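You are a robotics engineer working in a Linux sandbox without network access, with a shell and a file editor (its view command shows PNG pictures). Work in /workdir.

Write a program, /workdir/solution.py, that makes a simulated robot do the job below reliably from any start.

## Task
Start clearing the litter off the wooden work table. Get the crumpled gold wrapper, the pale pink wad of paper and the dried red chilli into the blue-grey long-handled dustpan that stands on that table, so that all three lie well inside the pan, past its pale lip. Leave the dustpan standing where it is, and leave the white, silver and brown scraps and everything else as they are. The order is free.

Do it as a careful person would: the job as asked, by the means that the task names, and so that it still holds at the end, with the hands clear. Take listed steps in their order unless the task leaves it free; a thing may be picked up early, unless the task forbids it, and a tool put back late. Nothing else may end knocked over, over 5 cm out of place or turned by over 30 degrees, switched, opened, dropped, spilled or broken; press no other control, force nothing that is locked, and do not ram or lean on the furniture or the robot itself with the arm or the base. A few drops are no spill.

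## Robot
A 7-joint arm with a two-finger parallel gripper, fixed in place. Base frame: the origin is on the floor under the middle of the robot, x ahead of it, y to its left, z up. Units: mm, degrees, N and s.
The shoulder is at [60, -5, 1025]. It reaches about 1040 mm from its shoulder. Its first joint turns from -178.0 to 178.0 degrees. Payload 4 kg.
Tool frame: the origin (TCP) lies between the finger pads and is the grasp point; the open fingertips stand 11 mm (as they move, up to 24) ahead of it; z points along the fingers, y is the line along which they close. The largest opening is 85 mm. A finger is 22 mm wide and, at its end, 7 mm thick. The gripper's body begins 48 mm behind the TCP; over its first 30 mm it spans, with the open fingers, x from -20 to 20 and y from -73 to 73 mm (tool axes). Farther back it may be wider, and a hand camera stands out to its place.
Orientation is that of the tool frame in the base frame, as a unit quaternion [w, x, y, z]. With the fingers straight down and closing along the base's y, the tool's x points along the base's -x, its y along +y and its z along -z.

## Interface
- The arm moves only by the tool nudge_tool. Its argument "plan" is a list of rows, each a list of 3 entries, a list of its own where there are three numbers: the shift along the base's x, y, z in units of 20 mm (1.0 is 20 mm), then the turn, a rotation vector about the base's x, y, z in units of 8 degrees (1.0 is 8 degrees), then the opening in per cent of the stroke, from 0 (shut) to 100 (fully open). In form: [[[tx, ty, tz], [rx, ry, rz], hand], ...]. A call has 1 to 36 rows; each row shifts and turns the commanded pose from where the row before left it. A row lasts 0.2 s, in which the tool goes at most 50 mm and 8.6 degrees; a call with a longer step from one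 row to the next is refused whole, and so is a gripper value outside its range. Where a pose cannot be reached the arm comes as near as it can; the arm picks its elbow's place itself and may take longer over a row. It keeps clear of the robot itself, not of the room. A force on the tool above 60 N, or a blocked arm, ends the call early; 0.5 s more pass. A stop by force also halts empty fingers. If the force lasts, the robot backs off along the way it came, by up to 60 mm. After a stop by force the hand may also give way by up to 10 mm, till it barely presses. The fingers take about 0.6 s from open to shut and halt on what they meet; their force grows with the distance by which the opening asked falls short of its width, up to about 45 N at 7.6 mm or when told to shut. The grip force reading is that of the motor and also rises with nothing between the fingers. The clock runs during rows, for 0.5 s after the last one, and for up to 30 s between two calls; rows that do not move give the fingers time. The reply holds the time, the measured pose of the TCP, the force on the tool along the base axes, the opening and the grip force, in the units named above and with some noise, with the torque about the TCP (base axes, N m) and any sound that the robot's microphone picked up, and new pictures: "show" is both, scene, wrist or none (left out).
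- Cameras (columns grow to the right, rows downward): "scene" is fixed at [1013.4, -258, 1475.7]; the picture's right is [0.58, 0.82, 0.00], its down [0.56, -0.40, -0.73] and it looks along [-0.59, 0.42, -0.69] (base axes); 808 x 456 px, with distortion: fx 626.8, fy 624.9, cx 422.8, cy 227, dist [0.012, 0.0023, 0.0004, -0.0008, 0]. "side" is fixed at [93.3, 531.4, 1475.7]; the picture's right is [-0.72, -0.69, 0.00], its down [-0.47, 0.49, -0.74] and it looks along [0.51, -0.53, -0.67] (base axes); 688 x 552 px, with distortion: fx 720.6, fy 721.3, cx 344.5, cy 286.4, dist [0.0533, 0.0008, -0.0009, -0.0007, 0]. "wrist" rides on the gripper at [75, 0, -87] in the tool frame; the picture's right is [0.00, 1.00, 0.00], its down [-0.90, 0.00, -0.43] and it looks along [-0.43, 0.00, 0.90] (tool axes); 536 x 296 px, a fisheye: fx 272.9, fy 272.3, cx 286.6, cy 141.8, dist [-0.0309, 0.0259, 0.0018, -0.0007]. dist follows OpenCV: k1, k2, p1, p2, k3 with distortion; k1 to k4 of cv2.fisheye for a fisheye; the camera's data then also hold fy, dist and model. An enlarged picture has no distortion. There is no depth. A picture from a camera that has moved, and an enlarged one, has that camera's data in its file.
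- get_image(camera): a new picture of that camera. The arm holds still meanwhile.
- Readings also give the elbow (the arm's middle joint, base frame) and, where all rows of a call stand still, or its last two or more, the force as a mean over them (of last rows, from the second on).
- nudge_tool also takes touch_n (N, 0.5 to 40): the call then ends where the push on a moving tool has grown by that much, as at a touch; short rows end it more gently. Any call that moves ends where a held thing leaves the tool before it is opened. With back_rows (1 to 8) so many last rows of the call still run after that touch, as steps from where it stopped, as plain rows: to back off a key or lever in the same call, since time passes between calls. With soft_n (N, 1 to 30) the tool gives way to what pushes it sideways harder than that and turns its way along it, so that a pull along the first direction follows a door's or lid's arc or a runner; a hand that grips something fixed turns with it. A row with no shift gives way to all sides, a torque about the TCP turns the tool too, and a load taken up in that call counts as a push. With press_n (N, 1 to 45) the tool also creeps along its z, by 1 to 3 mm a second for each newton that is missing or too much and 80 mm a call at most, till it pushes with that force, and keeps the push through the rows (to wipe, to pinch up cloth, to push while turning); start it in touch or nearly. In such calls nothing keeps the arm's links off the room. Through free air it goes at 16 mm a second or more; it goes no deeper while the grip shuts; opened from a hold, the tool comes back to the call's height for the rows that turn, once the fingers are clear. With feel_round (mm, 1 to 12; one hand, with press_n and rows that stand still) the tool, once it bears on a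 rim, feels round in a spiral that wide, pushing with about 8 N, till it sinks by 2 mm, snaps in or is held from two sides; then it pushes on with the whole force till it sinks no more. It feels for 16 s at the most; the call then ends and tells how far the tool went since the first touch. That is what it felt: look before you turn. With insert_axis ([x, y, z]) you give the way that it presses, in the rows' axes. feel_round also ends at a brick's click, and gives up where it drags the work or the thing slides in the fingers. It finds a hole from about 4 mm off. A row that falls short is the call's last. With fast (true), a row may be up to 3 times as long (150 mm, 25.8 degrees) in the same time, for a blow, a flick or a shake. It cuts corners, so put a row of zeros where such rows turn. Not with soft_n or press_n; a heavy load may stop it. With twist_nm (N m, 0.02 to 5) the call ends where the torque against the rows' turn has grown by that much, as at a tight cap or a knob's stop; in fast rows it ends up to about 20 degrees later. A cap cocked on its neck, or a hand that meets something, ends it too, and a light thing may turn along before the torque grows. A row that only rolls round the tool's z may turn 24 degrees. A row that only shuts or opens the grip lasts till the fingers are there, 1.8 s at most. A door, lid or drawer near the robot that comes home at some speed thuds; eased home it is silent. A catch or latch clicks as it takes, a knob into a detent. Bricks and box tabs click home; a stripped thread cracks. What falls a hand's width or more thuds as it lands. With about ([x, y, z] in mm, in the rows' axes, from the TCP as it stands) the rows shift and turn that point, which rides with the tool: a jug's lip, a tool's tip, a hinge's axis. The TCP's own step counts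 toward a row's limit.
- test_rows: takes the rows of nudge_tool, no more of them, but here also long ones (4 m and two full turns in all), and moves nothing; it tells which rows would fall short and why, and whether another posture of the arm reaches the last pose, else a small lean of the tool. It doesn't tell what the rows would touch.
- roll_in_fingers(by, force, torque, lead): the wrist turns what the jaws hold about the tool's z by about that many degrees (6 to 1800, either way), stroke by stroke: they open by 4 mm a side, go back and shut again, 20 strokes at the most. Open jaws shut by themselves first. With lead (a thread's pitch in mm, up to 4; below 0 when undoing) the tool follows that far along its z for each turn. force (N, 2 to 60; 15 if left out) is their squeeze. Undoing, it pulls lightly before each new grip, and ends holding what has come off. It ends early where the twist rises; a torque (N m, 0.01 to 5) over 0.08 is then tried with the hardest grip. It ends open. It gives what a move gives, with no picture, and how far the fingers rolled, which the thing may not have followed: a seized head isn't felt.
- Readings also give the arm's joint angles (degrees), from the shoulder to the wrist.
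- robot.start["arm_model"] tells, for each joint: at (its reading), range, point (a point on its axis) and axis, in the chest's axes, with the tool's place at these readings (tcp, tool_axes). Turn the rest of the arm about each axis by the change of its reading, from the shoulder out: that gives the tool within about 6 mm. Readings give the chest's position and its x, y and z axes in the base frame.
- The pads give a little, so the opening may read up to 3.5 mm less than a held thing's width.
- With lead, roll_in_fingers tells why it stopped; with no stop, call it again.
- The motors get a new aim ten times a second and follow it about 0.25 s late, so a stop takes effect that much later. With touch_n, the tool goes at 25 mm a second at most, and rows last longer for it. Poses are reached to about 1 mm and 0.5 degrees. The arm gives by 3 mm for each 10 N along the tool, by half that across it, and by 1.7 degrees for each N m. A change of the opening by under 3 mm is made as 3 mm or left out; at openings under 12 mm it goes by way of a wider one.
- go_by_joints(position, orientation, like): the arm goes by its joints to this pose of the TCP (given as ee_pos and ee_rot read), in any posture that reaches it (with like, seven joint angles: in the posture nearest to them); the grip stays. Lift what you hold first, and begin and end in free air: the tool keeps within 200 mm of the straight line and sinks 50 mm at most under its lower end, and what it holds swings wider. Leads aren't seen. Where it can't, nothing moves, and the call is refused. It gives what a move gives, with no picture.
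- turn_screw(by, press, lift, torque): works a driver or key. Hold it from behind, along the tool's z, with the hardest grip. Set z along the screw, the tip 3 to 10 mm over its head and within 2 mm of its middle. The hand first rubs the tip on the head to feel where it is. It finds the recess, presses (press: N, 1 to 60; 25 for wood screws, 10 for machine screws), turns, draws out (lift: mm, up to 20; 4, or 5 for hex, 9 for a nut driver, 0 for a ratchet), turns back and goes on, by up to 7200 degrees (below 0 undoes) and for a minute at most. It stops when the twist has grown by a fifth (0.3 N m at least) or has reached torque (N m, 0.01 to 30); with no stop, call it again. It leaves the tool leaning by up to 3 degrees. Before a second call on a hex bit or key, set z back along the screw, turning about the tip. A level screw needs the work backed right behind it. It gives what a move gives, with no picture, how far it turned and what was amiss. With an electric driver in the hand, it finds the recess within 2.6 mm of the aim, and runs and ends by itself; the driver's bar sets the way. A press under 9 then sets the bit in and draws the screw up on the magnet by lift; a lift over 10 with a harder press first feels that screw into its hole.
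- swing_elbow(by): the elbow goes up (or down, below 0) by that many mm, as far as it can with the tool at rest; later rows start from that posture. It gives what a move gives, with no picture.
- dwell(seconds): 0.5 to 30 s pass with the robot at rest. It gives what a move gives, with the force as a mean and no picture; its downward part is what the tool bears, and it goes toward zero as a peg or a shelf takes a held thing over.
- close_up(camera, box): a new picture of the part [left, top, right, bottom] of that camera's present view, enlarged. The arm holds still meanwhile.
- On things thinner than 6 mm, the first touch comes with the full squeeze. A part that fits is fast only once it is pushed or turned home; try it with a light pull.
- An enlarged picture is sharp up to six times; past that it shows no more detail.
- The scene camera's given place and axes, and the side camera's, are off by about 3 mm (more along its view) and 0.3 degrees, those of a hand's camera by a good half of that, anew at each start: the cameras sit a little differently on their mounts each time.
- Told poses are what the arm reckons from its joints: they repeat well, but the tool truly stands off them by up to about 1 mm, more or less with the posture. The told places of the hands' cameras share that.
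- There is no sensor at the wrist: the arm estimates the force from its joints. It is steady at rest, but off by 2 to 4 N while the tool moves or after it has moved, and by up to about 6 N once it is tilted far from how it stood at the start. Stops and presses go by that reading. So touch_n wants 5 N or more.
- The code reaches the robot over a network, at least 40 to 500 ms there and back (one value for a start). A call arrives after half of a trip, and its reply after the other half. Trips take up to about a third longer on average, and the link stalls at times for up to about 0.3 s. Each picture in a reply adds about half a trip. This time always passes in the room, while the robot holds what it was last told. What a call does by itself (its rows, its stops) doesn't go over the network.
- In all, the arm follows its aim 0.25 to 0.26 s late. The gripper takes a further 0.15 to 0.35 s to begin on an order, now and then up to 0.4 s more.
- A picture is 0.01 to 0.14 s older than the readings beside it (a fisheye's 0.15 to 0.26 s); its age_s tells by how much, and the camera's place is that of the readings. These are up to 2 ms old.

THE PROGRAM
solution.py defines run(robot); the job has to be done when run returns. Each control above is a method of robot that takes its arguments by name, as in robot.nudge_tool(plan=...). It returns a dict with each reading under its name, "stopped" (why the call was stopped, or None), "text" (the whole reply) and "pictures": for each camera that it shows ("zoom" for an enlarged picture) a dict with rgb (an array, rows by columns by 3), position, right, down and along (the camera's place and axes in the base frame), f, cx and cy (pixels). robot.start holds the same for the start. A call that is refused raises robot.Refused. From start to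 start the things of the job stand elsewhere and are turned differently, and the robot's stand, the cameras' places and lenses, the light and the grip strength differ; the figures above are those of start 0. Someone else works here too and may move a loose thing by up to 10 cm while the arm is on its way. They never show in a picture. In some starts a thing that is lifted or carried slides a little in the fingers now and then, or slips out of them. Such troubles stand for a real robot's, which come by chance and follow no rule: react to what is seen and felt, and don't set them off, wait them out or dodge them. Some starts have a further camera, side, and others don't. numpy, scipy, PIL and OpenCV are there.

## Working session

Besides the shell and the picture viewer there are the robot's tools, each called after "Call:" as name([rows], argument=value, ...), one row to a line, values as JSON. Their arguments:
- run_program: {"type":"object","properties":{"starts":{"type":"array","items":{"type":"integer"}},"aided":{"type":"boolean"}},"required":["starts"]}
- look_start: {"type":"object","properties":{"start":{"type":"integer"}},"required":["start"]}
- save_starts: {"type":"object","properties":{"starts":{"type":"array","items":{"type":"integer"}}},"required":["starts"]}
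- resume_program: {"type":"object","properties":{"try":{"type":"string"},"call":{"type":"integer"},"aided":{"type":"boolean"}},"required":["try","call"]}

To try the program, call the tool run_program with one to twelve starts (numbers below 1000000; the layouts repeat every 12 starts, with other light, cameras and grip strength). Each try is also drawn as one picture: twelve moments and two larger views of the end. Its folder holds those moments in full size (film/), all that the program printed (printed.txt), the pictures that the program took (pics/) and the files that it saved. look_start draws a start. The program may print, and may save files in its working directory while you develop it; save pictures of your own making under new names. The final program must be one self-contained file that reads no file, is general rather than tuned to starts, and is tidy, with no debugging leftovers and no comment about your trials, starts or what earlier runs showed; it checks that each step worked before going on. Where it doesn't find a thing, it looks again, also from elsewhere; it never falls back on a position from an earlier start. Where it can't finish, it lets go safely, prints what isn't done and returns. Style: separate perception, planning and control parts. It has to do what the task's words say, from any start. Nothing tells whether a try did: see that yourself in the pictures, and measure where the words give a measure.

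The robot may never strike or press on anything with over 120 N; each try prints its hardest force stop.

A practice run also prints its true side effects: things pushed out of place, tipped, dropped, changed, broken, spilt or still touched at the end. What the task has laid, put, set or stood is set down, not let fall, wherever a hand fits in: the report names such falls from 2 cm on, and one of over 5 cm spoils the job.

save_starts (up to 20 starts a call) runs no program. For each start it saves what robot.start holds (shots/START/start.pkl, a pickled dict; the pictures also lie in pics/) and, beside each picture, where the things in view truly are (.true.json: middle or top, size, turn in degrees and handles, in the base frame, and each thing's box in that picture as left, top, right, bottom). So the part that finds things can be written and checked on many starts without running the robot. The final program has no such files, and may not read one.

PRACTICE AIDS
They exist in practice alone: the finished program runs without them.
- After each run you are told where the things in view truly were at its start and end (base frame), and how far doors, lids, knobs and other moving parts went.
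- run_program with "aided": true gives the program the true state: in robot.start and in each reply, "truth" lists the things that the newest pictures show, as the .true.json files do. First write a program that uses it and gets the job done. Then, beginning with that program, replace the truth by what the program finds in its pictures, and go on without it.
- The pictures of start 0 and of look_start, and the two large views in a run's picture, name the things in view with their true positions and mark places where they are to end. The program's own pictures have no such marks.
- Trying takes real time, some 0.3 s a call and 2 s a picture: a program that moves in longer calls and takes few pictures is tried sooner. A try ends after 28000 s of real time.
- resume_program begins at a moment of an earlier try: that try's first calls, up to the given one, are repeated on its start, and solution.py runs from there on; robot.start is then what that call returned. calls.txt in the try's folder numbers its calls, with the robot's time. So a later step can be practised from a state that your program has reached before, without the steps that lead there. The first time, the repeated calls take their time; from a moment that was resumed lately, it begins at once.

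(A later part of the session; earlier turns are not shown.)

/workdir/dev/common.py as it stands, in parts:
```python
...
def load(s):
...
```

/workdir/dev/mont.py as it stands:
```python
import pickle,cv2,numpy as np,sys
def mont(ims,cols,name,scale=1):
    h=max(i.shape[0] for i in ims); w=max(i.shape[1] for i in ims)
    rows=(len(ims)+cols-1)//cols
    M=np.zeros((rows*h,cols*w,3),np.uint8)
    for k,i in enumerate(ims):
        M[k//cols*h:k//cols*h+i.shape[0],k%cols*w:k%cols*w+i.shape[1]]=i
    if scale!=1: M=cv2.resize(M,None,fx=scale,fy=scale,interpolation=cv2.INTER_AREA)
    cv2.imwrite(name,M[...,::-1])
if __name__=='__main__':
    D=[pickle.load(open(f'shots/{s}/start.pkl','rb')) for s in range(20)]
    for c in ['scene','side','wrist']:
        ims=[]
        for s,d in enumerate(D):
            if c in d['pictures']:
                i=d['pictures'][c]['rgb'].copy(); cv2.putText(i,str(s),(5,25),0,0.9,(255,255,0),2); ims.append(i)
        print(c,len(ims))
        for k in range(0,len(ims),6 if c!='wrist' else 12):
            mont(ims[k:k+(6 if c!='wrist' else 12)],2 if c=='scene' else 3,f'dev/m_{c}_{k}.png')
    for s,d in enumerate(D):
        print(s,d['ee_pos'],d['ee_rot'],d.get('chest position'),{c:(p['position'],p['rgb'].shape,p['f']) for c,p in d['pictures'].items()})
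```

View /workdir/dev/slices.png

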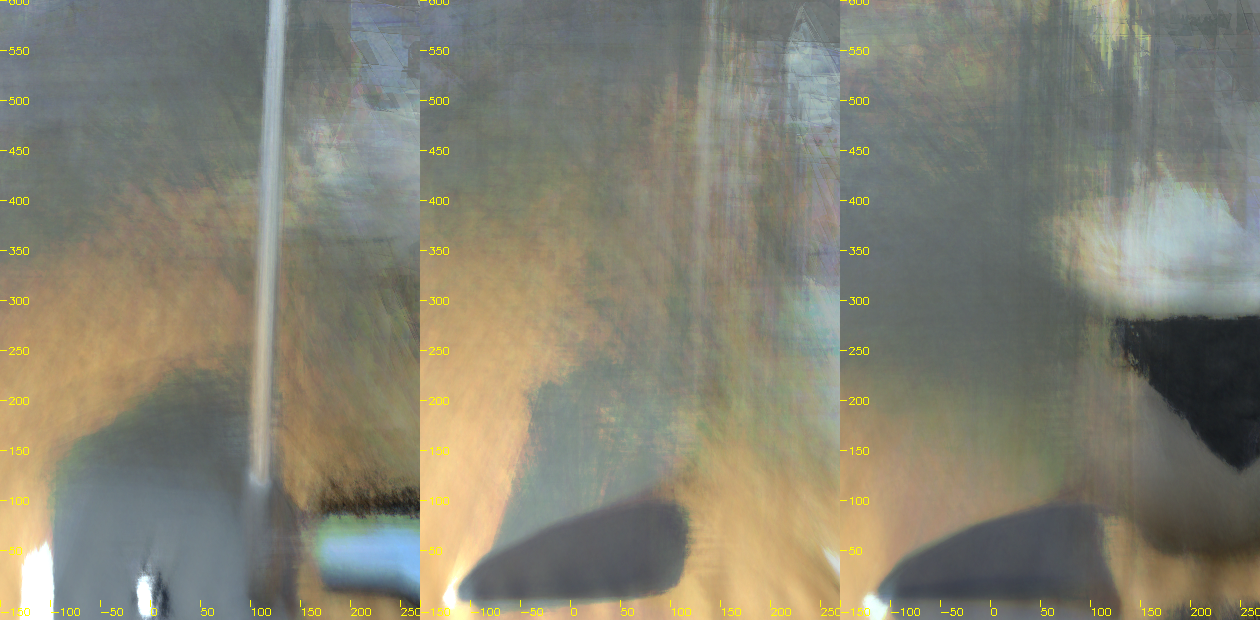

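```bash
cd /workdir; cat > solution.py <<'E'
import numpy as np, pickle
from scipy.spatial.transform import Rotation as Rot
def R_of(r):
    w,x,y,z=r['ee_rot']; return Rot.from_quat([x,y,z,w])
def down(yaw):
    a=np.radians(yaw); x=np.array([np.cos(a),np.sin(a),0]); z=np.array([0,0,-1.]); return Rot.from_matrix(np.c_[x,np.cross(z,x),z])
class A:
    def __init__(s,robot): s.robot=robot; s.r=robot.start; s.hand=100; s.log=[]
    def note(s,tag,r):
        s.r=r; print(tag,r['time'],r['ee_pos'],r['ee_rot'],'F',r['contact_force'],'w',r['gripper_width'],r['gripper_force'],'q',r['joint angles'],'e',r['elbow'],r['stopped']); return r
    def move(s,p,dyaw=0,hand=None,step=35,**kw):
        if hand is not None: s.hand=hand
        d=np.array(p,float)-s.r['ee_pos']; n=int(max(1,np.ceil(np.linalg.norm(d)/step),np.ceil(abs(dyaw)/8)))
        rows=[[(d/n/20).tolist(),[0,0,dyaw/n/8],s.hand]]*n
        return s.note(f'move {np.round(p)} {dyaw}',s.robot.nudge_tool(plan=rows,**kw))
def run(robot):
    a=A(robot); T={t['name']:t for t in robot.start['truth'] if 'centre' in t and t['name']!='paper wad'}
    print(robot.start['truth'])
    c=np.array(T['dried chilli']['centre'])
    print(robot.test_rows(plan=[[[0,0,0],[0,0,20],100]])['text'])
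    print(robot.test_rows(plan=[[[0,0,0],[0,0,-20],100]]))
    a.move([500,-100,1000],-60)
    a.move([c[0],c[1],950],-60,show='both')
    r=robot.close_up(camera='wrist',box=[187,50,387,250]); print(r['text']); print({k:(v if k!='rgb' else v.shape) for k,v in r['pictures']['zoom'].items()})
    a.move([c[0],c[1],880],-18,show='wrist')
    r=robot.close_up(camera='wrist',box=[0,0,536,296]); print({k:(v if k!='rgb' else v.shape) for k,v in r['pictures']['zoom'].items()})
    r=robot.close_up(camera='scene',box=[350,200,550,420]); print({k:(v if k!='rgb' else v.shape) for k,v in r['pictures']['zoom'].items()})
    # finger reach at several openings, on bare table
    a.move([600,-20,880])
    for h in [100,70,50,35,20,0]:
        a.move([590,0,815],hand=h); a.note('still',robot.nudge_tool(plan=[[[0,0,0],[0,0,0],h]]*3))
        a.move([590,0,785],step=2,touch_n=6)
        a.note('dwell',robot.dwell(seconds=0.5))
    a.move([590,0,900],show='both')
    a.note('swing',robot.swing_elbow(by=-50))
    a.move([590,100,900])
    a.move([400,100,900])
    a.move([590,0,900])
    a.note('swing',robot.swing_elbow(by=200))
    a.move([400,100,900])
    a.move([250,350,900])
    a.move([590,0,900],show='both')
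E
```

```text
(no output)
```

Call:
run_program(starts=[0], aided=true)

```text
start 0: the program crashed; ended at 12 s after 12 calls; force stops 0; side effects: none; picture: runs/004_start0/film.png
truly, at the start (base frame, mm): paper wad middle [665.0, 6.0, 793.0], turned -177.0 degrees; blue dustpan top [636.0, 325.0, 783.0], turned -45.0 degrees; toffee wrapper middle [515.0, 108.0, 791.0], turned -127.0 degrees; dried chilli middle [448.0, 119.0, 786.0], turned -138.0 degrees
truly, at the end (base frame, mm): paper wad middle [665.0, 6.0, 793.0], turned -177.0 degrees; blue dustpan top [636.0, 325.0, 783.0], turned -45.0 degrees; toffee wrapper middle [515.0, 108.0, 791.0], turned -127.0 degrees; dried chilli middle [448.0, 119.0, 786.0], turned -138.0 degrees; paper scrap middle [788.0, 53.0, 781.0], its own corners [[814.0, 44.0, 780.0], [802.0, 66.0, 783.0], [768.0, 80.0, 786.0], [776.0, 26.0, 780.0]], 100% lying open; seed husk middle [799.0, 191.0, 783.0], turned 73.0 degrees
9, -0.002] F [-0.1, -1.1, -1.6] w 85.3 0.0 q [32.2, 70.3, 120.9, 93.3, -65.6, 117.3, -175.2] e [404.9, 199.1, 1162.0] None
2.39 times; it has an f, cx and cy of its own
{'position': array([4.6390e+02, 2.0000e-01, 1.0803e+03]), 'right': array([ 0.9264,  0.3765, -0.001 ]), 'down': array([ 0.3396, -0.8347,  0.4336]), 'along': array([ 0.1624, -0.4021, -0.9012]), 'f': 653.3, 'cx': 266.5, 'cy': 243.6, 'age_s': 0.222, 'rgb': (536, 536, 3)}
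move [448. 119. 880.] -18 6.6 [487.3, -61.9, 986.3] [0.002, 0.562, 0.827, 0.003] F [1.1, -2.3, -1.7] w 85.3 0.1 q [33.4, 70.7, 121.0, 95.3, -65.7, 117.0, -175.3] e [400.8, 207.1, 1158.0] None
{'position': array([ 460. ,    8.1, 1074.1]), 'right': array([0.9297, 0.3683, 0.0061]), 'down': array([ 0.3301, -0.8403,  0.43  ]), 'along': array([ 0.1635, -0.3976, -0.9028]), 'f': 125.0, 'cx': 267.8, 'cy': 267.8, 'age_s': 0.211, 'rgb': (536, 536, 3)}
{'position': array([1013.4, -258. , 1475.7]), 'right': array([0.5793, 0.8151, 0.    ]), 'down': array([ 0.5585, -0.3969, -0.7283]), 'along': array([-0.5937,  0.4219, -0.6852]), 'f': 1294.9, 'cx': 347.6, 'cy': 55.9, 'age_s': 0.09, 'rgb': (455, 808, 3)}
move [600 -20 880] 0 8.8 [490.3, -61.5, 982.5] [0.001, 0.562, 0.827, 0.003] F [0.6, -0.5, -1.7] w 85.3 0.1 q [33.0, 71.7, 121.2, 95.1, -66.6, 117.6, -175.4] e [403.9, 206.2, 1152.0] None
move [590   0 815] 0 9.8 [494.2, -59.3, 972.9] [0.005, 0.559, 0.829, 0.004] F [0.9, 1.0, -2.3] w 85.3 0.1 q [33.3, 73.1, 121.2, 96.0, -68.1, 117.4, -175.2] e [406.0, 209.2, 1141.9] None
still 11.2 [494.4, -59.1, 973.1] [0.005, 0.559, 0.829, 0.004] F [0.7, 1.1, -2.4] w 85.3 0.0 q [33.3, 73.0, 121.2, 96.0, -68.1, 117.4, -175.2] e [406.0, 209.2, 1141.9] None
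Traceback (most recent call last):
  File "solution.py", line 32, in run
    a.move([590,0,785],step=2,touch_n=6)
    ~~~~~~^^^^^^^^^^^^^^^^^^^^^^^^^^^^^^
  File "solution.py", line 15, in move
    return s.note(f'move {np.round(p)} {dyaw}',s.robot.nudge_tool(plan=rows,**kw))
                                               ~~~~~~~~~~~~~~~~~~^^^^^^^^^^^^^^^^
Refused: the rows must be a list of 1 to 36 entries
```

```bash
cd /workdir; ls runs/004_start0 runs/004_start0/*; cat runs/004_start0/printed.txt | cut -c1-900 | head -20; cat runs/004_start0/calls.txt | cut -c1-200
```

```text
runs/004_start0/calls.txt
runs/004_start0/film.png
runs/004_start0/printed.txt
runs/004_start0/solution.py

runs/004_start0:
calls.txt
film
film.png
pics
printed.txt
solution.py

runs/004_start0/film:
00_0s.png
01_0s.png
02_5s.png
03_5s.png
04_5s.png
05_5s.png
06_10s.png
07_10s.png
08_10s.png
09_10s.png
10_12s.png
11_12s.png

runs/004_start0/pics:
000_scene.json
000_scene.png
000_side.json
000_side.png
000_wrist.json
000_wrist.png
004_scene.json
004_scene.png
004_wrist.json
004_wrist.png
005_zoom.json
005_zoom.png
006_wrist.json
006_wrist.png
007_zoom.json
007_zoom.png
008_zoom.json
008_zoom.png
[{'name': 'paper wad', 'centre': [665.0, 6.0, 793.0], 'size': [48.0, 36.0, 26.0], 'yaw': -177.0, 'tilt': 0, 'foot_top_z': [780.0, 806.0]}, {'name': 'blue dustpan', 'top': [636.0, 325.0, 783.0], 'size': [220.0, 190.0], 'yaw': -45.0}, {'name': 'toffee wrapper', 'centre': [515.0, 108.0, 791.0], 'size': [62.0, 43.0, 26.0], 'yaw': -127.0, 'tilt': 5, 'foot_top_z': [775.0, 808.0]}, {'name': 'dried chilli', 'centre': [448.0, 119.0, 786.0], 'size': [105.0, 17.0, 12.0], 'yaw': -138.0, 'tilt': 0, 'foot_top_z': [780.0, 792.0]}]
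every row is in reach
{'stopped': None, 'text': 'would fall short: row 1 (row 1: joint 6, 7 at its end (1 is at the shoulder); short by 1.0 mm and 88.0 degrees; another posture of the arm reaches the last pose)', 'would fall short': 'row 1 (row 1: joint 6, 7 at its end (1 is at the shoulder); short by 1.0 mm and 88.0 degrees; another posture of the arm reaches the last pose)', 'truth': [{'name': 'paper wad', 'centre': [665.0, 6.0, 793.0], 'size': [48.0, 36.0, 26.0], 'yaw': -177.0, 'tilt': 0, 'foot_top_z': [780.0, 806.0]}, {'name': 'blue dustpan', 'top': [636.0, 325.0, 783.0], 'size': [220.0, 190.0], 'yaw': -45.0}, {'name': 'toffee wrapper', 'centre': [515.0, 108.0, 791.0], 'size': [62.0, 43.0, 26.0], 'yaw': -127.0, 'tilt': 5, 'foot_top_z': [775.0, 808.0]}, {'name': 'dried chilli', 'centre': [448.0, 119.0, 786.0], 'size': [105.0, 17.0, 12.0], 'yaw': -138.0, 'tilt': 0, 'foot_top_z': [780.0, 792.0]}], 'pictures'
move [ 500 -100 1000] -60 3.3 [499.9, -100.0, 999.7] [0.003, 0.499, 0.866, -0.003] F [0.3, -0.3, -2.2] w 85.3 0.1 q [32.9, 55.9, 103.0, 90.0, -55.1, 100.4, -175.4] e [362.9, 180.2, 1256.0] None
move [448. 119. 950.] -60 4.7 [491.5, -70.2, 992.3] [0.002, 0.559, 0.829, -0.002] F [-0.1, -1.1, -1.6] w 85.3 0.0 q [32.2, 70.3, 120.9, 93.3, -65.6, 117.3, -175.2] e [404.9, 199.1, 1162.0] None
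2.39 times; it has an f, cx and cy of its own
{'position': array([4.6390e+02, 2.0000e-01, 1.0803e+03]), 'right': array([ 0.9264,  0.3765, -0.001 ]), 'down': array([ 0.3396, -0.8347,  0.4336]), 'along': array([ 0.1624, -0.4021, -0.9012]), 'f': 653.3, 'cx': 266.5, 'cy': 243.6, 'age_s': 0.222, 'rgb': (536, 536, 3)}
move [448. 119. 880.] -18 6.6 [487.3, -61.9, 986.3] [0.002, 0.562, 0.827, 0.003] F [1.1, -2.3, -1.7] w 85.3 0.1 q [33.4, 70.7, 121.0, 95.3, -65.7, 117.0, -175.3] e [400.8, 207.1, 1158.0] None
{'position': array([ 460. ,    8.1, 1074.1]), 'right': array([0.9297, 0.3683, 0.0061]), 'down': array([ 0.3301, -0.8403,  0.43  ]), 'along': array([ 0.1635, -0.3976, -0.9028]), 'f': 125.0, 'cx': 267.8, 'cy': 267.8, 'age_s': 0.211, 'rgb': (536, 536, 3)}
{'position': array([1013.4, -258. , 1475.7]), 'right': array([0.5793, 0.8151, 0.    ]), 'down': array([ 0.5585, -0.3969, -0.7283]), 'along': array([-0.5937,  0.4219, -0.6852]), 'f': 1294.9, 'cx': 347.6, 'cy': 55.9, 'age_s': 0.09, 'rgb': (455, 808, 3)}
move [600 -20 880] 0 8.8 [490.3, -61.5, 982.5] [0.001, 0.562, 0.827, 0.003] F [0.6, -0.5, -1.7] w 85.3 0.1 q [33.0, 71.7, 121.2, 95.1, -66.6, 117.6, -175.4] e [403.9, 206.2, 1152.0] None
move [590   0 815] 0 9.8 [494.2, -59.3, 972.9] [0.005, 0.559, 0.829, 0.004] F [0.9, 1.0, -2.3] w 85.3 0.1 q [33.3, 73.1, 121.2, 96.0, -68.1, 117.4, -175.2] e [406.0, 209.2, 1141.9] None
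still 11.2 [494.4, -59.1, 973.1] [0.005, 0.559, 0.829, 0.004] F [0.7, 1.1, -2.4] w 85.3 0.0 q [33.3, 73.0, 121.2, 96.0, -68.1, 117.4, -175.2] e [406.0, 209.2, 1141.9] None
Traceback (most recent call last):
  File "solution.py", line 32, in run
    a.move([590,0,785],step=2,touch_n=6)
1 0.2 s test_rows
2 0.6 s test_rows
3 3.3 s nudge_tool
4 4.7 s nudge_tool
5 5.4 s close_up
6 6.6 s nudge_tool
7 7.1 s close_up
8 7.6 s close_up
9 8.8 s nudge_tool
10 9.8 s nudge_tool
11 11.2 s nudge_tool
```

```bash
cd /workdir; cat > solution.py <<'E'
import numpy as np, pickle
from scipy.spatial.transform import Rotation as Rot
S=np.array([60,0,1025.])
def R_of(r):
    w,x,y,z=r['ee_rot']; return Rot.from_quat([x,y,z,w])
def down(yaw):
    a=np.radians(yaw); x=np.array([np.cos(a),np.sin(a),0]); z=np.array([0,0,-1.]); return Rot.from_matrix(np.c_[x,np.cross(z,x),z])
def swivel(r):
    W=np.array(r['ee_pos'])-309.5*R_of(r).apply([0,0,1]); u=(W-S)/np.linalg.norm(W-S); e=np.array(r['elbow'])-S; e-=u*(e@u)
    l=np.cross([0,0,1],u); l/=np.linalg.norm(l); up=np.cross(u,l); return round(np.degrees(np.arctan2(e@l,e@up)),1)
class A:
    def __init__(s,robot): s.robot=robot; s.r=robot.start; s.hand=100; s.log=[]
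    def note(s,tag,r):
        s.r=r; print(tag,'t',r['time'],r['ee_pos'],'F',r['contact_force'],'w',r['gripper_width'],r['gripper_force'],'q',r['joint angles'],'sw',swivel(r),r['stopped']); 
        s.log.append((tag,{k:v for k,v in r.items()})); return r
    def move(s,p,dyaw=0,hand=None,step=35,R=None,**kw):
        if hand is not None: s.hand=hand
        d=np.array(p,float)-s.r['ee_pos']; rv=np.array([0,0,dyaw]) if R is None else (R*R_of(s.r).inv()).as_rotvec(degrees=True)
        n=int(max(1,np.ceil(np.linalg.norm(d)/step),np.ceil(np.linalg.norm(rv)/8)))
        rows=[[(d/n/20).tolist(),(rv/n/8).tolist(),s.hand]]*n
        return s.note(f'move {np.round(p)} {dyaw}',s.robot.nudge_tool(plan=rows,**kw))
def run(robot):
  a=A(robot)
  try:
    T={t['name']:t for t in robot.start['truth'] if 'centre' in t}
    a.note('start',robot.start)
    a.move([520,-120,1000],100)
    a.move([560,-50,950],80)
    a.move([560,0,900],0,show='both')
    for h in [100,70,50,35,20,0]:
        a.move([580,20,815],hand=h); a.note('still',robot.nudge_tool(plan=[[[0,0,0],[0,0,0],h]]*3))
        a.move([580,20,785],step=2,touch_n=6)
        print(a.r['text'].split('\n')[0])
        a.note('dwell',robot.dwell(seconds=0.5))
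    a.move([590,0,900],hand=100,show='both')
    for k in range(3):
        a.move([520,50,900],60 if k else 0); a.note('zoom',robot.close_up(camera='scene',box=[250,0,550,300])); a.note('zoom',robot.close_up(camera='side',box=[200,0,550,350]))
    a.move([520,50,900],-120)
    a.note('swing',robot.swing_elbow(by=-50))
    a.move([590,100,900])
    a.move([400,100,900])
    a.move([590,0,900])
    a.note('swing',robot.swing_elbow(by=200))
    a.move([400,100,900])
    a.move([250,350,900])
    a.move([120,350,900])
    a.move([590,0,900])
    a.move([720,-100,900])
    a.move([760,-100,900])
    a.move([590,0,900],90)
    a.move([590,0,900],R=Rot.from_rotvec([20,0,0],degrees=True)*R_of(a.r))
    a.move([700,-100,900])
    a.move([500,0,900])
    r=robot.go_by_joints(position=[500,0,950],orientation=[0,1,0,0],like=[0,20,0,90,0,70,0]); a.note('gbj',r); print(r['text'])
    a.move([400,200,900],-60)
    a.move([700,-100,900],-60)
  finally:
    pickle.dump(a.log,open('log.pkl','wb'))
E
```

```text
(no output)
```

Call:
run_program(starts=[0], aided=true)

```text
start 0: the program crashed; ended at 55 s after 30 calls; force stops 0; side effects: none; picture: runs/005_start0/film.png
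truly, at the start (base frame, mm): paper wad middle [665.0, 6.0, 793.0], turned -177.0 degrees; blue dustpan top [636.0, 325.0, 783.0], turned -45.0 degrees; toffee wrapper middle [515.0, 108.0, 791.0], turned -127.0 degrees; dried chilli middle [448.0, 119.0, 786.0], turned -138.0 degrees
truly, at the end (base frame, mm): paper wad middle [665.0, 6.0, 793.0], turned -177.0 degrees; blue dustpan top [636.0, 325.0, 783.0], turned -45.0 degrees; toffee wrapper middle [515.0, 108.0, 791.0], turned -127.0 degrees; dried chilli middle [448.0, 119.0, 786.0], turned -138.0 degrees; paper scrap middle [788.0, 53.0, 781.0], its own corners [[814.0, 44.0, 780.0], [802.0, 66.0, 783.0], [768.0, 80.0, 786.0], [776.0, 26.0, 780.0]], 100% lying open; seed husk middle [799.0, 191.0, 783.0], turned 73.0 degrees; blue dustpan middle [669.0, 358.0, 1223.0], turned -45.0 degrees; foil shred middle [495.0, 453.0, 783.0], turned -68.0 degrees
truly, parts that move: left work table drawer slides from 0 (shut) to 330 (open) mm: 0 at the start, 0 to 0 on the way, 0 at the end
.1 q [0.3, 44.0, -2.8, 89.4, 2.7, 46.8, -4.1] sw -3.4 None
move [580  20 815] 0 t 38.8 [580.2, 20.2, 815.4] F [-2.4, -0.8, -5.7] w 17.1 0.1 q [0.3, 42.9, -2.9, 88.7, 2.6, 48.5, -4.0] sw -3.5 None
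still t 40.2 [580.2, 20.2, 815.3] F [-2.4, -0.8, -5.7] w 17.1 0.1 q [0.3, 42.9, -2.9, 88.7, 2.6, 48.5, -4.0] sw -3.5 None
move [580  20 785] 0 t 42.7 [580.0, 20.5, 804.0] F [-2.2, -1.5, -1.1] w 17.1 0.0 q [0.4, 43.9, -2.8, 89.2, 2.6, 47.0, -4.1] sw -3.3 stopped in row 8: the force on the tool changed by as much as was asked; the commanded pose now lies on the row's line, as far along as the tool got
time: 42.7
dwell t 44.0 [580.1, 20.5, 804.0] F [-2.2, -1.5, -1.5] w 17.1 0.0 q [0.4, 43.9, -2.8, 89.2, 2.6, 47.0, -4.1] sw -3.3 None
move [580  20 815] 0 t 45.6 [580.0, 19.5, 815.1] F [-1.4, -1.7, -3.1] w 0.0 32.8 q [0.2, 42.9, -2.9, 88.8, 2.6, 48.4, -4.0] sw -3.4 None
still t 47.0 [579.9, 19.5, 815.1] F [-1.3, -1.8, -3.1] w 0.0 32.1 q [0.2, 42.9, -2.9, 88.8, 2.6, 48.4, -4.0] sw -3.4 None
move [580  20 785] 0 t 49.5 [579.5, 19.3, 803.6] F [0.1, -0.4, -0.9] w 0.0 32.3 q [0.3, 43.9, -2.8, 89.3, 2.6, 46.9, -4.0] sw -3.4 stopped in row 9: the force on the tool changed by as much as was asked; the commanded pose now lies on the row's line, as far along as the tool got
time: 49.5
dwell t 50.9 [579.7, 19.4, 803.6] F [0.6, -0.3, -1.4] w 0.0 32.0 q [0.3, 43.9, -2.8, 89.3, 2.6, 46.9, -4.0] sw -3.4 None
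move [590   0 900] 0 t 52.3 [589.9, 0.2, 900.6] F [-1.2, -2.0, -2.5] w 85.3 0.1 q [-2.0, 37.1, -3.1, 81.5, 2.1, 61.3, -1.4] sw -3.4 None
move [520  50 900] 0 t 54.1 [520.0, 49.8, 899.3] F [0.1, 0.5, -1.5] w 85.3 0.0 q [3.7, 29.6, -3.6, 95.9, 2.4, 54.6, -8.1] sw -3.2 None
Traceback (most recent call last):
  File "solution.py", line 37, in run
    a.move([520,50,900],60 if k else 0); a.note('zoom',robot.close_up(camera='scene',box=[250,0,550,300])); a.note('zoom',robot.close_up(camera='side',box=[200,0,550,350]))
                                         ~~~~~~^^^^^^^^^^^^^^^^^^^^^^^^^^^^^^^^^^^^^^^^^^^^^^^^^^^^^^^^^^^
  File "solution.py", line 14, in note
    s.r=r; print(tag,'t',r['time'],r['ee_pos'],'F',r['contact_force'],'w',r['gripper_width'],r['gripper_force'],'q',r['joint angles'],'sw',swivel(r),r['stopped']);
                         ~^^^^^^^^
KeyError: 'time'
```

```bash
cd /workdir; d=$(ls -d runs/* | tail -1); echo $d; ls $d; cat $d/printed.txt | cut -c1-260
```

```text
runs/005_start0
calls.txt
film
film.png
log.pkl
pics
printed.txt
solution.py
start t 0.0 [506.1, -197.9, 1030.3] F [0.0, 0.0, 0.0] w 85.3 0.0 q [-0.1, 28.2, 39.7, 77.6, -17.8, 80.4, -140.6] sw 19.9 None
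move [ 520 -120 1000] 100 t 3.3 [520.6, -120.2, 1000.0] F [-0.4, -0.2, -2.8] w 85.3 0.1 q [-4.3, 25.0, 15.9, 83.5, -6.8, 72.4, -58.8] sw 6.5 None
move [560 -50 950] 80 t 6.1 [559.5, -49.9, 949.8] F [-1.1, -0.6, 0.0] w 85.3 0.0 q [-8.1, 30.9, -3.5, 83.0, 1.8, 66.3, 4.4] sw -3.5 None
move [560   0 900] 0 t 7.6 [559.9, -0.2, 900.6] F [-0.1, -1.2, -1.8] w 85.3 0.1 q [-2.3, 33.8, -3.5, 87.9, 2.5, 58.5, -1.8] sw -3.5 None
move [580  20 815] 0 t 9.3 [580.9, 19.8, 815.3] F [-1.1, 0.5, -2.6] w 85.3 0.2 q [0.3, 43.0, -3.0, 88.4, 2.8, 48.8, -4.2] sw -3.5 None
still t 10.8 [580.4, 20.3, 815.1] F [-1.0, 0.6, -2.9] w 85.3 0.0 q [0.3, 43.0, -3.0, 88.7, 2.7, 48.5, -4.2] sw -3.5 None
move [580  20 785] 0 t 14.7 [580.0, 19.8, 790.5] F [-1.1, -1.7, 0.6] w 85.3 0.7 q [0.3, 45.2, -2.9, 89.7, 2.8, 45.3, -4.2] sw -3.5 stopped in row 16: the force on the tool changed by as much as was asked; the commanded pose now lies on the row's line, as far a
time: 14.7
dwell t 16.1 [580.2, 19.9, 790.5] F [-0.7, -1.4, 0.0] w 85.3 0.5 q [0.3, 45.2, -2.9, 89.7, 2.8, 45.3, -4.2] sw -3.5 None
move [580  20 815] 0 t 17.6 [580.5, 20.0, 814.8] F [0.7, -0.4, -3.4] w 59.2 0.0 q [0.3, 43.0, -3.0, 88.7, 2.7, 48.4, -4.1] sw -3.4 None
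still t 19.0 [580.3, 20.0, 814.7] F [0.8, -0.3, -3.5] w 59.2 0.0 q [0.3, 43.0, -3.0, 88.7, 2.7, 48.4, -4.1] sw -3.4 None
move [580  20 785] 0 t 21.9 [580.1, 20.2, 798.6] F [-1.3, -2.7, -0.6] w 59.2 0.1 q [0.3, 44.5, -2.9, 89.3, 2.7, 46.4, -4.2] sw -3.6 stopped in row 10: the force on the tool changed by as much as was asked; the commanded pose now lies on the row's line, as far 
time: 21.9
dwell t 23.3 [580.3, 20.2, 798.6] F [-1.0, -2.7, -1.1] w 59.2 0.1 q [0.3, 44.5, -2.9, 89.3, 2.7, 46.3, -4.2] sw -3.6 None
move [580  20 815] 0 t 24.9 [580.1, 20.1, 815.1] F [-0.8, 0.0, -3.3] w 42.3 0.1 q [0.3, 42.9, -2.9, 88.8, 2.6, 48.5, -4.1] sw -3.5 None
still t 26.4 [580.0, 20.1, 815.0] F [-0.7, 0.0, -3.2] w 42.3 0.1 q [0.3, 42.9, -2.9, 88.8, 2.6, 48.5, -4.1] sw -3.5 None
move [580  20 785] 0 t 29.0 [580.2, 19.9, 802.0] F [-1.0, 1.3, -0.4] w 42.3 0.9 q [0.3, 44.2, -2.9, 89.3, 2.7, 46.8, -4.1] sw -3.5 stopped in row 9: the force on the tool changed by as much as was asked; the commanded pose now lies on the row's line, as far al
time: 29.0
dwell t 30.4 [580.4, 19.9, 802.0] F [-0.7, 1.2, -0.8] w 42.3 0.1 q [0.3, 44.2, -2.9, 89.3, 2.7, 46.7, -4.1] sw -3.5 None
move [580  20 815] 0 t 31.9 [579.4, 19.7, 814.7] F [-2.4, -0.9, -3.9] w 30.4 0.0 q [0.3, 42.9, -2.9, 88.9, 2.6, 48.3, -4.0] sw -3.5 None
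still t 33.3 [579.3, 19.7, 814.7] F [-2.4, -1.0, -4.0] w 30.4 0.1 q [0.3, 42.9, -2.9, 88.9, 2.6, 48.3, -4.0] sw -3.5 None
move [580  20 785] 0 t 35.9 [579.5, 19.8, 803.1] F [-1.7, -2.3, -2.8] w 30.4 0.0 q [0.3, 44.0, -2.8, 89.4, 2.6, 46.8, -4.1] sw -3.4 stopped in row 9: the force on the tool changed by as much as was asked; the commanded pose now lies on the row's line, as far a
time: 35.9
dwell t 37.2 [579.5, 19.8, 803.1] F [-1.5, -2.1, -3.5] w 30.4 0.1 q [0.3, 44.0, -2.8, 89.4, 2.7, 46.8, -4.1] sw -3.4 None
move [580  20 815] 0 t 38.8 [580.2, 20.2, 815.4] F [-2.4, -0.8, -5.7] w 17.1 0.1 q [0.3, 42.9, -2.9, 88.7, 2.6, 48.5, -4.0] sw -3.5 None
still t 40.2 [580.2, 20.2, 815.3] F [-2.4, -0.8, -5.7] w 17.1 0.1 q [0.3, 42.9, -2.9, 88.7, 2.6, 48.5, -4.0] sw -3.5 None
move [580  20 785] 0 t 42.7 [580.0, 20.5, 804.0] F [-2.2, -1.5, -1.1] w 17.1 0.0 q [0.4, 43.9, -2.8, 89.2, 2.6, 47.0, -4.1] sw -3.3 stopped in row 8: the force on the tool changed by as much as was asked; the commanded pose now lies on the row's line, as far a
time: 42.7
dwell t 44.0 [580.1, 20.5, 804.0] F [-2.2, -1.5, -1.5] w 17.1 0.0 q [0.4, 43.9, -2.8, 89.2, 2.6, 47.0, -4.1] sw -3.3 None
move [580  20 815] 0 t 45.6 [580.0, 19.5, 815.1] F [-1.4, -1.7, -3.1] w 0.0 32.8 q [0.2, 42.9, -2.9, 88.8, 2.6, 48.4, -4.0] sw -3.4 None
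still t 47.0 [579.9, 19.5, 815.1] F [-1.3, -1.8, -3.1] w 0.0 32.1 q [0.2, 42.9, -2.9, 88.8, 2.6, 48.4, -4.0] sw -3.4 None
move [580  20 785] 0 t 49.5 [579.5, 19.3, 803.6] F [0.1, -0.4, -0.9] w 0.0 32.3 q [0.3, 43.9, -2.8, 89.3, 2.6, 46.9, -4.0] sw -3.4 stopped in row 9: the force on the tool changed by as much as was asked; the commanded pose now lies on the row's line, as far al
time: 49.5
dwell t 50.9 [579.7, 19.4, 803.6] F [0.6, -0.3, -1.4] w 0.0 32.0 q [0.3, 43.9, -2.8, 89.3, 2.6, 46.9, -4.0] sw -3.4 None
move [590   0 900] 0 t 52.3 [589.9, 0.2, 900.6] F [-1.2, -2.0, -2.5] w 85.3 0.1 q [-2.0, 37.1, -3.1, 81.5, 2.1, 61.3, -1.4] sw -3.4 None
move [520  50 900] 0 t 54.1 [520.0, 49.8, 899.3] F [0.1, 0.5, -1.5] w 85.3 0.0 q [3.7, 29.6, -3.6, 95.9, 2.4, 54.6, -8.1] sw -3.2 None
Traceback (most recent call last):
  File "solution.py", line 37, in run
    a.move([520,50,900],60 if k else 0); a.note('zoom',robot.close_up(camera='scene',box=[250,0,550,300])); a.note('zoom',robot.close_up(camera='side',box=[200,0,550,350]))
                                         ~~~~~~^^^^^^^^^^^^^^^^^^^^^^^^^^^^^^^^^^^^^^^^^^^^^^^^^^^^^^^^^^^
  File "solution.py", line 14, in note
    s.r=r; print(tag,'t',r['time'],r['ee_pos'],'F',r['contact_force'],'w',r['gripper_width'],r['gripper_force'],'q',r['joint angles'],'sw',swivel(r),r['stopped']);
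                         ~^^^^^^^^
KeyError: 'time'
```

```bash
cd /workdir; python3 - <<'E'
s=open('solution.py').read()
i=s.index("    a.note('start'"); j=s.index("    for k in range(3)")
s=s[:i]+s[j:]
s=s.replace("a.note('zoom',robot.close_up(camera='scene',box=[250,0,550,300])); a.note('zoom',robot.close_up(camera='side',box=[200,0,550,350]))","a.log.append(('zoom',dict(a.r,pictures=robot.close_up(camera='scene',box=[200,0,550,300])['pictures']))); a.log.append(('zoom',dict(a.r,pictures=robot.close_up(camera='side',box=[200,0,550,350])['pictures'])))")
s=s.replace("a.move([520,50,900],60 if k else 0);","a.move([520,50,850],60 if k else 0,hand=[100,60,20][k],show='wrist');")
open('solution.py','w').write(s)
E
```

```text
(no output)
```

Call:
resume_program(try="005_start0", call=29, aided=true)

```text
start 0: the program ran to its end; ended at 114 s after 28 calls; force stops 0; side effects: none; picture: runs/006_start0/film.png
truly, at the start (base frame, mm): paper wad middle [665.0, 6.0, 793.0], turned -177.0 degrees; blue dustpan top [636.0, 325.0, 783.0], turned -45.0 degrees; toffee wrapper middle [515.0, 108.0, 791.0], turned -127.0 degrees; dried chilli middle [448.0, 119.0, 786.0], turned -138.0 degrees
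truly, at the end (base frame, mm): paper wad middle [665.0, 6.0, 793.0], turned -177.0 degrees; blue dustpan top [636.0, 325.0, 783.0], turned -45.0 degrees; toffee wrapper middle [515.0, 108.0, 791.0], turned -127.0 degrees; dried chilli middle [448.0, 119.0, 786.0], turned -138.0 degrees; paper scrap middle [788.0, 53.0, 781.0], its own corners [[814.0, 44.0, 780.0], [802.0, 66.0, 783.0], [768.0, 80.0, 786.0], [776.0, 26.0, 780.0]], 100% lying open; seed husk middle [891.0, -71.0, 783.0], turned -21.0 degrees; seed husk middle [799.0, 191.0, 783.0], turned 73.0 degrees; milk biscuit wrapper middle [990.0, 71.0, 797.0], turned -131.0 degrees; paper crumb middle [1078.0, -39.0, 785.0], turned -115.0 degrees; paper wad middle [933.0, 269.0, 797.0], turned 135.0 degrees
truly, parts that move: left work table drawer slides from 0 (shut) to 330 (open) mm: 0 at the start, 0 to 0 on the way, 0 at the end; bristles turns from -50 (shut) to 50 (open) degrees: -0.9 at the start, -0.9 to -0.9 on the way, -0.9 at the end; bristles turns from -50 (shut) to 50 (open) degrees: 0 at the start, 0 to 0 on the way, 0 at the end; grey bin lid button slides from 0 (shut) to 4 (open) mm: -0 at the start, -0 to -0 on the way, -0 at the end
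31.1, -62.0, 114.5, 33.9, 54.9, -51.5] sw -31.2 None
move [590   0 900] 0 t 76.2 [590.9, -0.4, 899.5] F [-1.0, 0.5, -1.5] w 17.1 0.1 q [-27.6, 48.8, -53.7, 79.7, 39.6, 71.5, -29.2] sw -40.7 None
swing t 79.2 [590.4, 0.2, 899.4] F [-1.0, -0.4, -1.0] w 17.1 0.1 q [-0.1, 37.3, 0.0, 81.4, 0.0, 61.4, 0.2] sw -1.5 None
move [400 100 900] 0 t 81.4 [399.4, 100.2, 899.8] F [-1.1, -1.2, -1.7] w 17.1 0.0 q [14.5, 17.5, -2.3, 116.1, 1.1, 46.4, -17.4] sw -2.0 None
move [250 350 900] 0 t 84.0 [250.1, 350.6, 900.2] F [-0.5, -0.9, -0.7] w 17.1 0.0 q [54.3, 23.0, -9.5, 107.7, 4.9, 49.9, -66.2] sw -5.3 None
move [120 350 900] 0 t 85.7 [119.8, 349.3, 899.8] F [-0.5, 0.0, -2.4] w 17.1 0.1 q [70.2, 18.2, -12.6, 115.6, 5.4, 46.7, -85.8] sw -5.4 None
move [590   0 900] 0 t 89.9 [591.1, 0.6, 899.7] F [-2.7, -1.0, -3.0] w 17.1 0.1 q [0.7, 37.5, 1.4, 80.9, -1.1, 62.0, 1.0] sw -0.5 None
move [ 720 -100  900] 0 t 91.8 [720.9, -99.6, 900.0] F [-1.5, -0.4, -3.7] w 17.1 0.1 q [-8.1, 58.2, 2.1, 38.6, -1.9, 83.6, 9.5] sw -1.2 None
move [ 760 -100  900] 0 t 93.1 [759.8, -100.1, 899.9] F [-0.8, -0.2, -1.4] w 17.1 0.1 q [-8.0, 70.1, 2.7, 12.3, -2.5, 97.8, 8.6] sw -6.4 None
move [590   0 900] 90 t 96.4 [590.2, 0.1, 900.4] F [0.8, -1.2, -2.4] w 17.1 0.0 q [-10.4, 38.5, -17.8, 81.2, 12.5, 62.1, 80.5] sw -13.1 None
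move [590   0 900] 0 t 98.0 [590.1, -0.8, 900.2] F [0.0, 1.3, -1.2] w 17.1 0.1 q [-26.6, 43.0, -27.7, 79.7, -1.4, 62.7, 96.1] sw -20.6 None
move [ 700 -100  900] 0 t 99.9 [699.8, -99.8, 899.4] F [-0.2, 0.4, -3.1] w 17.1 0.0 q [-24.7, 61.3, -24.4, 39.0, 1.8, 86.3, 101.6] sw -24.5 None
move [500   0 900] 0 t 102.3 [500.2, 0.3, 900.3] F [-0.1, -0.3, -2.9] w 17.1 0.0 q [-33.0, 33.3, -29.4, 98.8, -4.9, 54.1, 100.4] sw -17.7 None
gbj t 108.2 [500.2, -0.5, 949.8] F [-2.5, 0.3, -3.5] w 17.1 0.2 q [5.3, 23.0, 7.9, 96.2, -3.7, 60.9, 4.0] sw 2.3 None
time: 108.2
ee_pos: [500.2, -0.5, 949.8]
ee_rot: [-0.001, 1.0, 0.003, 0.001]
contact_force: [-2.5, 0.3, -3.5]
wrist_torque: [0.04, -0.34, -0.06]
gripper_width: 17.1
gripper_force: 0.2
joint angles: [5.3, 23.0, 7.9, 96.2, -3.7, 60.9, 4.0]
elbow: [225.1, 10.0, 1412.0]
chest position: [-0.0, 0.1, 1024.8]
chest axes: [[1.0, 0.0, 0.0], [0.0, 1.0, 0.0], [0.0, 0.0, 1.0]]
move [400 200 900] -60 t 110.6 [399.8, 200.6, 900.4] F [-0.4, -1.1, -3.1] w 17.1 0.0 q [42.4, 22.1, 16.1, 109.3, -7.9, 49.7, -82.6] sw 5.5 None
move [ 700 -100  900] -60 t 114.1 [700.0, -99.3, 900.2] F [-1.5, 1.3, -2.7] w 17.1 0.0 q [1.6, 55.5, 30.1, 48.1, -24.6, 81.4, -99.4] sw 23.5 None
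```

```bash
cd /workdir; d=$(ls -d runs/* | tail -1); echo $d; cat $d/printed.txt | cut -c1-260
```

```text
runs/006_start0
move [520  50 850] 0 t 55.3 [520.4, 50.1, 849.5] F [0.1, -1.0, -1.1] w 85.3 0.0 q [3.9, 34.1, -3.3, 99.1, 2.6, 47.2, -8.3] sw -3.1 None
move [520  50 850] 60 t 59.0 [519.9, 50.5, 850.3] F [-0.6, -1.2, -2.5] w 51.3 0.0 q [-6.6, 35.6, -19.5, 98.8, 15.2, 48.3, 40.4] sw -12.9 None
move [520  50 850] 60 t 62.6 [520.5, 48.8, 850.4] F [0.0, -0.7, -2.7] w 17.1 0.2 q [-16.7, 39.0, -35.4, 98.7, 28.1, 51.2, 89.6] sw -23.5 None
move [520  50 900] -120 t 67.6 [520.6, 50.8, 900.1] F [-0.4, -0.7, -0.9] w 17.1 0.0 q [3.0, 29.8, -4.8, 95.5, 2.9, 55.0, -8.8] sw -4.0 None
swing t 70.3 [520.2, 50.7, 900.3] F [-0.9, 0.6, -1.3] w 17.1 0.1 q [-27.2, 42.1, -56.3, 94.4, 38.1, 64.9, -39.3] sw -37.7 None
move [590 100 900] 0 t 71.8 [589.8, 100.7, 899.3] F [-0.7, -0.9, -3.5] w 17.1 0.1 q [-15.8, 49.5, -53.0, 77.7, 39.5, 72.3, -39.2] sw -40.8 None
move [400 100 900] 0 t 74.0 [400.6, 99.2, 900.4] F [1.8, -1.8, -1.7] w 17.1 0.1 q [-27.8, 31.1, -62.0, 114.5, 33.9, 54.9, -51.5] sw -31.2 None
move [590   0 900] 0 t 76.2 [590.9, -0.4, 899.5] F [-1.0, 0.5, -1.5] w 17.1 0.1 q [-27.6, 48.8, -53.7, 79.7, 39.6, 71.5, -29.2] sw -40.7 None
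swing t 79.2 [590.4, 0.2, 899.4] F [-1.0, -0.4, -1.0] w 17.1 0.1 q [-0.1, 37.3, 0.0, 81.4, 0.0, 61.4, 0.2] sw -1.5 None
move [400 100 900] 0 t 81.4 [399.4, 100.2, 899.8] F [-1.1, -1.2, -1.7] w 17.1 0.0 q [14.5, 17.5, -2.3, 116.1, 1.1, 46.4, -17.4] sw -2.0 None
move [250 350 900] 0 t 84.0 [250.1, 350.6, 900.2] F [-0.5, -0.9, -0.7] w 17.1 0.0 q [54.3, 23.0, -9.5, 107.7, 4.9, 49.9, -66.2] sw -5.3 None
move [120 350 900] 0 t 85.7 [119.8, 349.3, 899.8] F [-0.5, 0.0, -2.4] w 17.1 0.1 q [70.2, 18.2, -12.6, 115.6, 5.4, 46.7, -85.8] sw -5.4 None
move [590   0 900] 0 t 89.9 [591.1, 0.6, 899.7] F [-2.7, -1.0, -3.0] w 17.1 0.1 q [0.7, 37.5, 1.4, 80.9, -1.1, 62.0, 1.0] sw -0.5 None
move [ 720 -100  900] 0 t 91.8 [720.9, -99.6, 900.0] F [-1.5, -0.4, -3.7] w 17.1 0.1 q [-8.1, 58.2, 2.1, 38.6, -1.9, 83.6, 9.5] sw -1.2 None
move [ 760 -100  900] 0 t 93.1 [759.8, -100.1, 899.9] F [-0.8, -0.2, -1.4] w 17.1 0.1 q [-8.0, 70.1, 2.7, 12.3, -2.5, 97.8, 8.6] sw -6.4 None
move [590   0 900] 90 t 96.4 [590.2, 0.1, 900.4] F [0.8, -1.2, -2.4] w 17.1 0.0 q [-10.4, 38.5, -17.8, 81.2, 12.5, 62.1, 80.5] sw -13.1 None
move [590   0 900] 0 t 98.0 [590.1, -0.8, 900.2] F [0.0, 1.3, -1.2] w 17.1 0.1 q [-26.6, 43.0, -27.7, 79.7, -1.4, 62.7, 96.1] sw -20.6 None
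move [ 700 -100  900] 0 t 99.9 [699.8, -99.8, 899.4] F [-0.2, 0.4, -3.1] w 17.1 0.0 q [-24.7, 61.3, -24.4, 39.0, 1.8, 86.3, 101.6] sw -24.5 None
move [500   0 900] 0 t 102.3 [500.2, 0.3, 900.3] F [-0.1, -0.3, -2.9] w 17.1 0.0 q [-33.0, 33.3, -29.4, 98.8, -4.9, 54.1, 100.4] sw -17.7 None
gbj t 108.2 [500.2, -0.5, 949.8] F [-2.5, 0.3, -3.5] w 17.1 0.2 q [5.3, 23.0, 7.9, 96.2, -3.7, 60.9, 4.0] sw 2.3 None
time: 108.2
ee_pos: [500.2, -0.5, 949.8]
ee_rot: [-0.001, 1.0, 0.003, 0.001]
contact_force: [-2.5, 0.3, -3.5]
wrist_torque: [0.04, -0.34, -0.06]
gripper_width: 17.1
gripper_force: 0.2
joint angles: [5.3, 23.0, 7.9, 96.2, -3.7, 60.9, 4.0]
elbow: [225.1, 10.0, 1412.0]
chest position: [-0.0, 0.1, 1024.8]
chest axes: [[1.0, 0.0, 0.0], [0.0, 1.0, 0.0], [0.0, 0.0, 1.0]]
move [400 200 900] -60 t 110.6 [399.8, 200.6, 900.4] F [-0.4, -1.1, -3.1] w 17.1 0.0 q [42.4, 22.1, 16.1, 109.3, -7.9, 49.7, -82.6] sw 5.5 None
move [ 700 -100  900] -60 t 114.1 [700.0, -99.3, 900.2] F [-1.5, 1.3, -2.7] w 17.1 0.0 q [1.6, 55.5, 30.1, 48.1, -24.6, 81.4, -99.4] sw 23.5 None
```

```bash
cd /workdir; cat > dev/kin.py <<'E'
from common import *
from scipy.spatial.transform import Rotation as Rot
class Kin:
    def __init__(s,st):
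        m=st['arm_model']; C=np.array(st['chest axes']).T; o=np.array(st['chest position'])
        s.at=np.radians(m['at']); s.pt=np.array(m['point'])@C.T+o; s.ax=np.array(m['axis'])@C.T; s.ax/=np.linalg.norm(s.ax,axis=1)[:,None]
        s.tcp=C@np.array(m['tcp'])+o; s.R0=C@np.array(m['tool_axes']).T
    def fk(s,q):
        R=np.eye(3);t=np.zeros(3);P=[];A=[]
        for i in range(7):
            P.append(R@s.pt[i]+t);A.append(R@s.ax[i])
            Ri=Rot.from_rotvec(s.ax[i]*(q[i]-s.at[i])).as_matrix()
            t=R@(s.pt[i]-Ri@s.pt[i])+t; R=R@Ri
        return R@s.tcp+t,R@s.R0,np.array(P),np.array(A)
    def step(s,q,p,Rm,W=np.ones(7)):
        for _ in range(3):
            x,R,P,A=s.fk(q); e=np.r_[(p-x)/1000,Rot.from_matrix(Rm@R.T).as_rotvec()]
            J=np.r_[np.cross(A,x-P).T/1000,A.T]
            q=q+W*(J.T@np.linalg.solve((J*W)@J.T+1e-5*np.eye(6),e))
        return q
def R_of(r):
    w,x,y,z=r['ee_rot']; return Rot.from_quat([x,y,z,w])
E
python3 - <<'E'
import sys; sys.path.insert(0,'/workdir/dev')
from kin import *
d,T=load(0); K=Kin(d); np.set_printoptions(precision=1,suppress=True,linewidth=200)
for f in ['005','006']:
  L=[l for l in pickle.load(open(f'runs/{f}_start0/log.pkl','rb')) if l[0]!='zoom']
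  for (t0,a),(t1,b) in zip(L,L[1:]):
    if not t1.startswith('move') or np.abs(np.array(a['joint angles'])-b['joint angles']).max()<5: continue
    q=np.radians(a['joint angles']); rv=(R_of(b)*R_of(a).inv()).as_rotvec()
    for u in np.linspace(0,1,21)[1:]:
        q=K.step(q,np.array(a['ee_pos'])*(1-u)+u*np.array(b['ee_pos']),(Rot.from_rotvec(rv*u)*R_of(a)).as_matrix())
    print(t1,np.degrees(q)-b['joint angles'],K.fk(q)[2][3]-b['elbow'],K.fk(np.radians(b['joint angles']))[0]-b['ee_pos'])
L=[l[1] for l in pickle.load(open('runs/006_start0/log.pkl','rb')) if l[0]=='zoom']
ims=[]
for r in L:
    p=r['pictures']['zoom']; im=np.clip((p['rgb']/255.)**0.6*255,0,255).astype(np.uint8); ims.append(im)
mont(ims,2,'dev/hand.png')
E
```

```text
move [ 520 -120 1000] 100 [-0.2  0.  -0.3 -0.   0.1  0.  -0. ] [-0.3 -0.8  0.3] [ 0.1 -0.1  0.4]
move [560 -50 950] 80 [-0.2  0.  -0.3 -0.   0.2  0.  -0. ] [-0.2 -0.4  0.1] [-0.1  0.4 -0.2]
move [560   0 900] 0 [-0.1  0.  -0.1 -0.1 -0.   0.1 -0. ] [ 0.5 -0.2 -0.5] [ 0.1 -0.1 -0.1]
move [580  20 815] 0 [-0.   0.1 -0.  -0.   0.1  0.1 -0. ] [ 0.2  0.  -0.4] [0.2 0.6 0.6]
move [590   0 900] 0 [-0.   0.  -0.1  0.   0.1 -0.  -0.1] [ 0.5 -0.3  0.6] [ 0.1 -0.1  0.5]
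move [520  50 900] 0 [-0.  -0.  -0.   0.   0.1 -0.  -0.1] [ 0.4  0.1 -0.2] [ 0.1  0.2 -0. ]
move [520  50 850] 60 [-0.1 -0.  -0.1  0.1  0.2 -0.  -0.1] [-0.3 -0.1  0.2] [-0.1  0.9 -0. ]
move [520  50 850] 60 [-0.1  0.1 -0.2 -0.1  0.2  0.1 -0.1] [ 0.5  0.1 -0.1] [-0.3 -0.2  0.2]
move [520  50 900] -120 [-0.2  0.  -0.2 -0.1  0.2  0.1 -0.3] [-0.5 -0.1  0.2] [ 0.   1.1 -0.3]
move [590 100 900] 0 [-0.   0.  -0.  -0.1  0.   0.   0.1] [-0.4  0.2 -0.3] [-0.2 -0.2 -0.1]
move [400 100 900] 0 [ 0.1 -0.2  0.4  0.  -0.3 -0.2  0.4] [-1.1  1.2  0.7] [-0.2  0.2 -0. ]
move [590   0 900] 0 [-0.3  0.5 -1.  -0.1  0.7  0.5 -0.5] [ 0.9 -2.7 -2.8] [-0.1 -0.5 -0.1]
move [400 100 900] 0 [-0.1  0.1 -0.  -0.   0.   0.   0.1] [0.  0.5 0. ] [-0.2  0.3  0.2]
move [250 350 900] 0 [-0.1 -0.  -0.  -0.  -0.1  0.1  0.2] [ 0.   0.3 -0.6] [ 0.   0.2 -0.2]
move [120 350 900] 0 [ 0.   0.1  0.1  0.   0.1  0.  -0.1] [ 0.5 -0.  -0.2] [-0.7  0.7  0.6]
move [590   0 900] 0 [ 0.3 -0.1  0.6  0.1 -0.4 -0.2  0.4] [-0.1  1.2 -0.2] [-0.4  0.6 -0.3]
move [ 720 -100  900] 0 [-0.  -0.1  0.1  0.1 -0.  -0.1  0.1] [ 0.2  0.3 -0.3] [-0.4  0.6 -0.5]
move [ 760 -100  900] 0 [ 0.   0.   0.  -0.1  0.1  0.  -0. ] [ 0.2 -0.1 -0.6] [-0.6 -0.  -0.3]
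move [590   0 900] 90 [ 0.2  0.   0.3 -0.1 -0.3 -0.   0.3] [0.5 1.1 0.2] [-0.7  0.1  0.1]
move [590   0 900] 0 [-0.   0.   0.1 -0.2  0.   0.2 -0. ] [-0.1  0.1 -0.6] [-0.2  1.1 -0.3]
move [ 700 -100  900] 0 [ 0.  -0.   0.2  0.  -0.  -0.1  0. ] [-0.5  0.1  0.5] [0.1 1.  0.5]
move [500   0 900] 0 [-0.7  0.2 -1.2 -0.1  1.  -0.  -0.9] [-0.4 -3.8 -0.7] [-0.4  0.5 -0.3]
move [400 200 900] -60 [ 0.4 -0.   0.5  0.  -0.1  0.1  0.2] [-1.   0.6  0.2] [ 0.3  0.2 -0.1]
move [ 700 -100  900] -60 [ 0.2  0.1  0.3  0.  -0.3  0.1  0.2] [-0.2  0.6  0.1] [ 0.2 -0.6  0.2]
```

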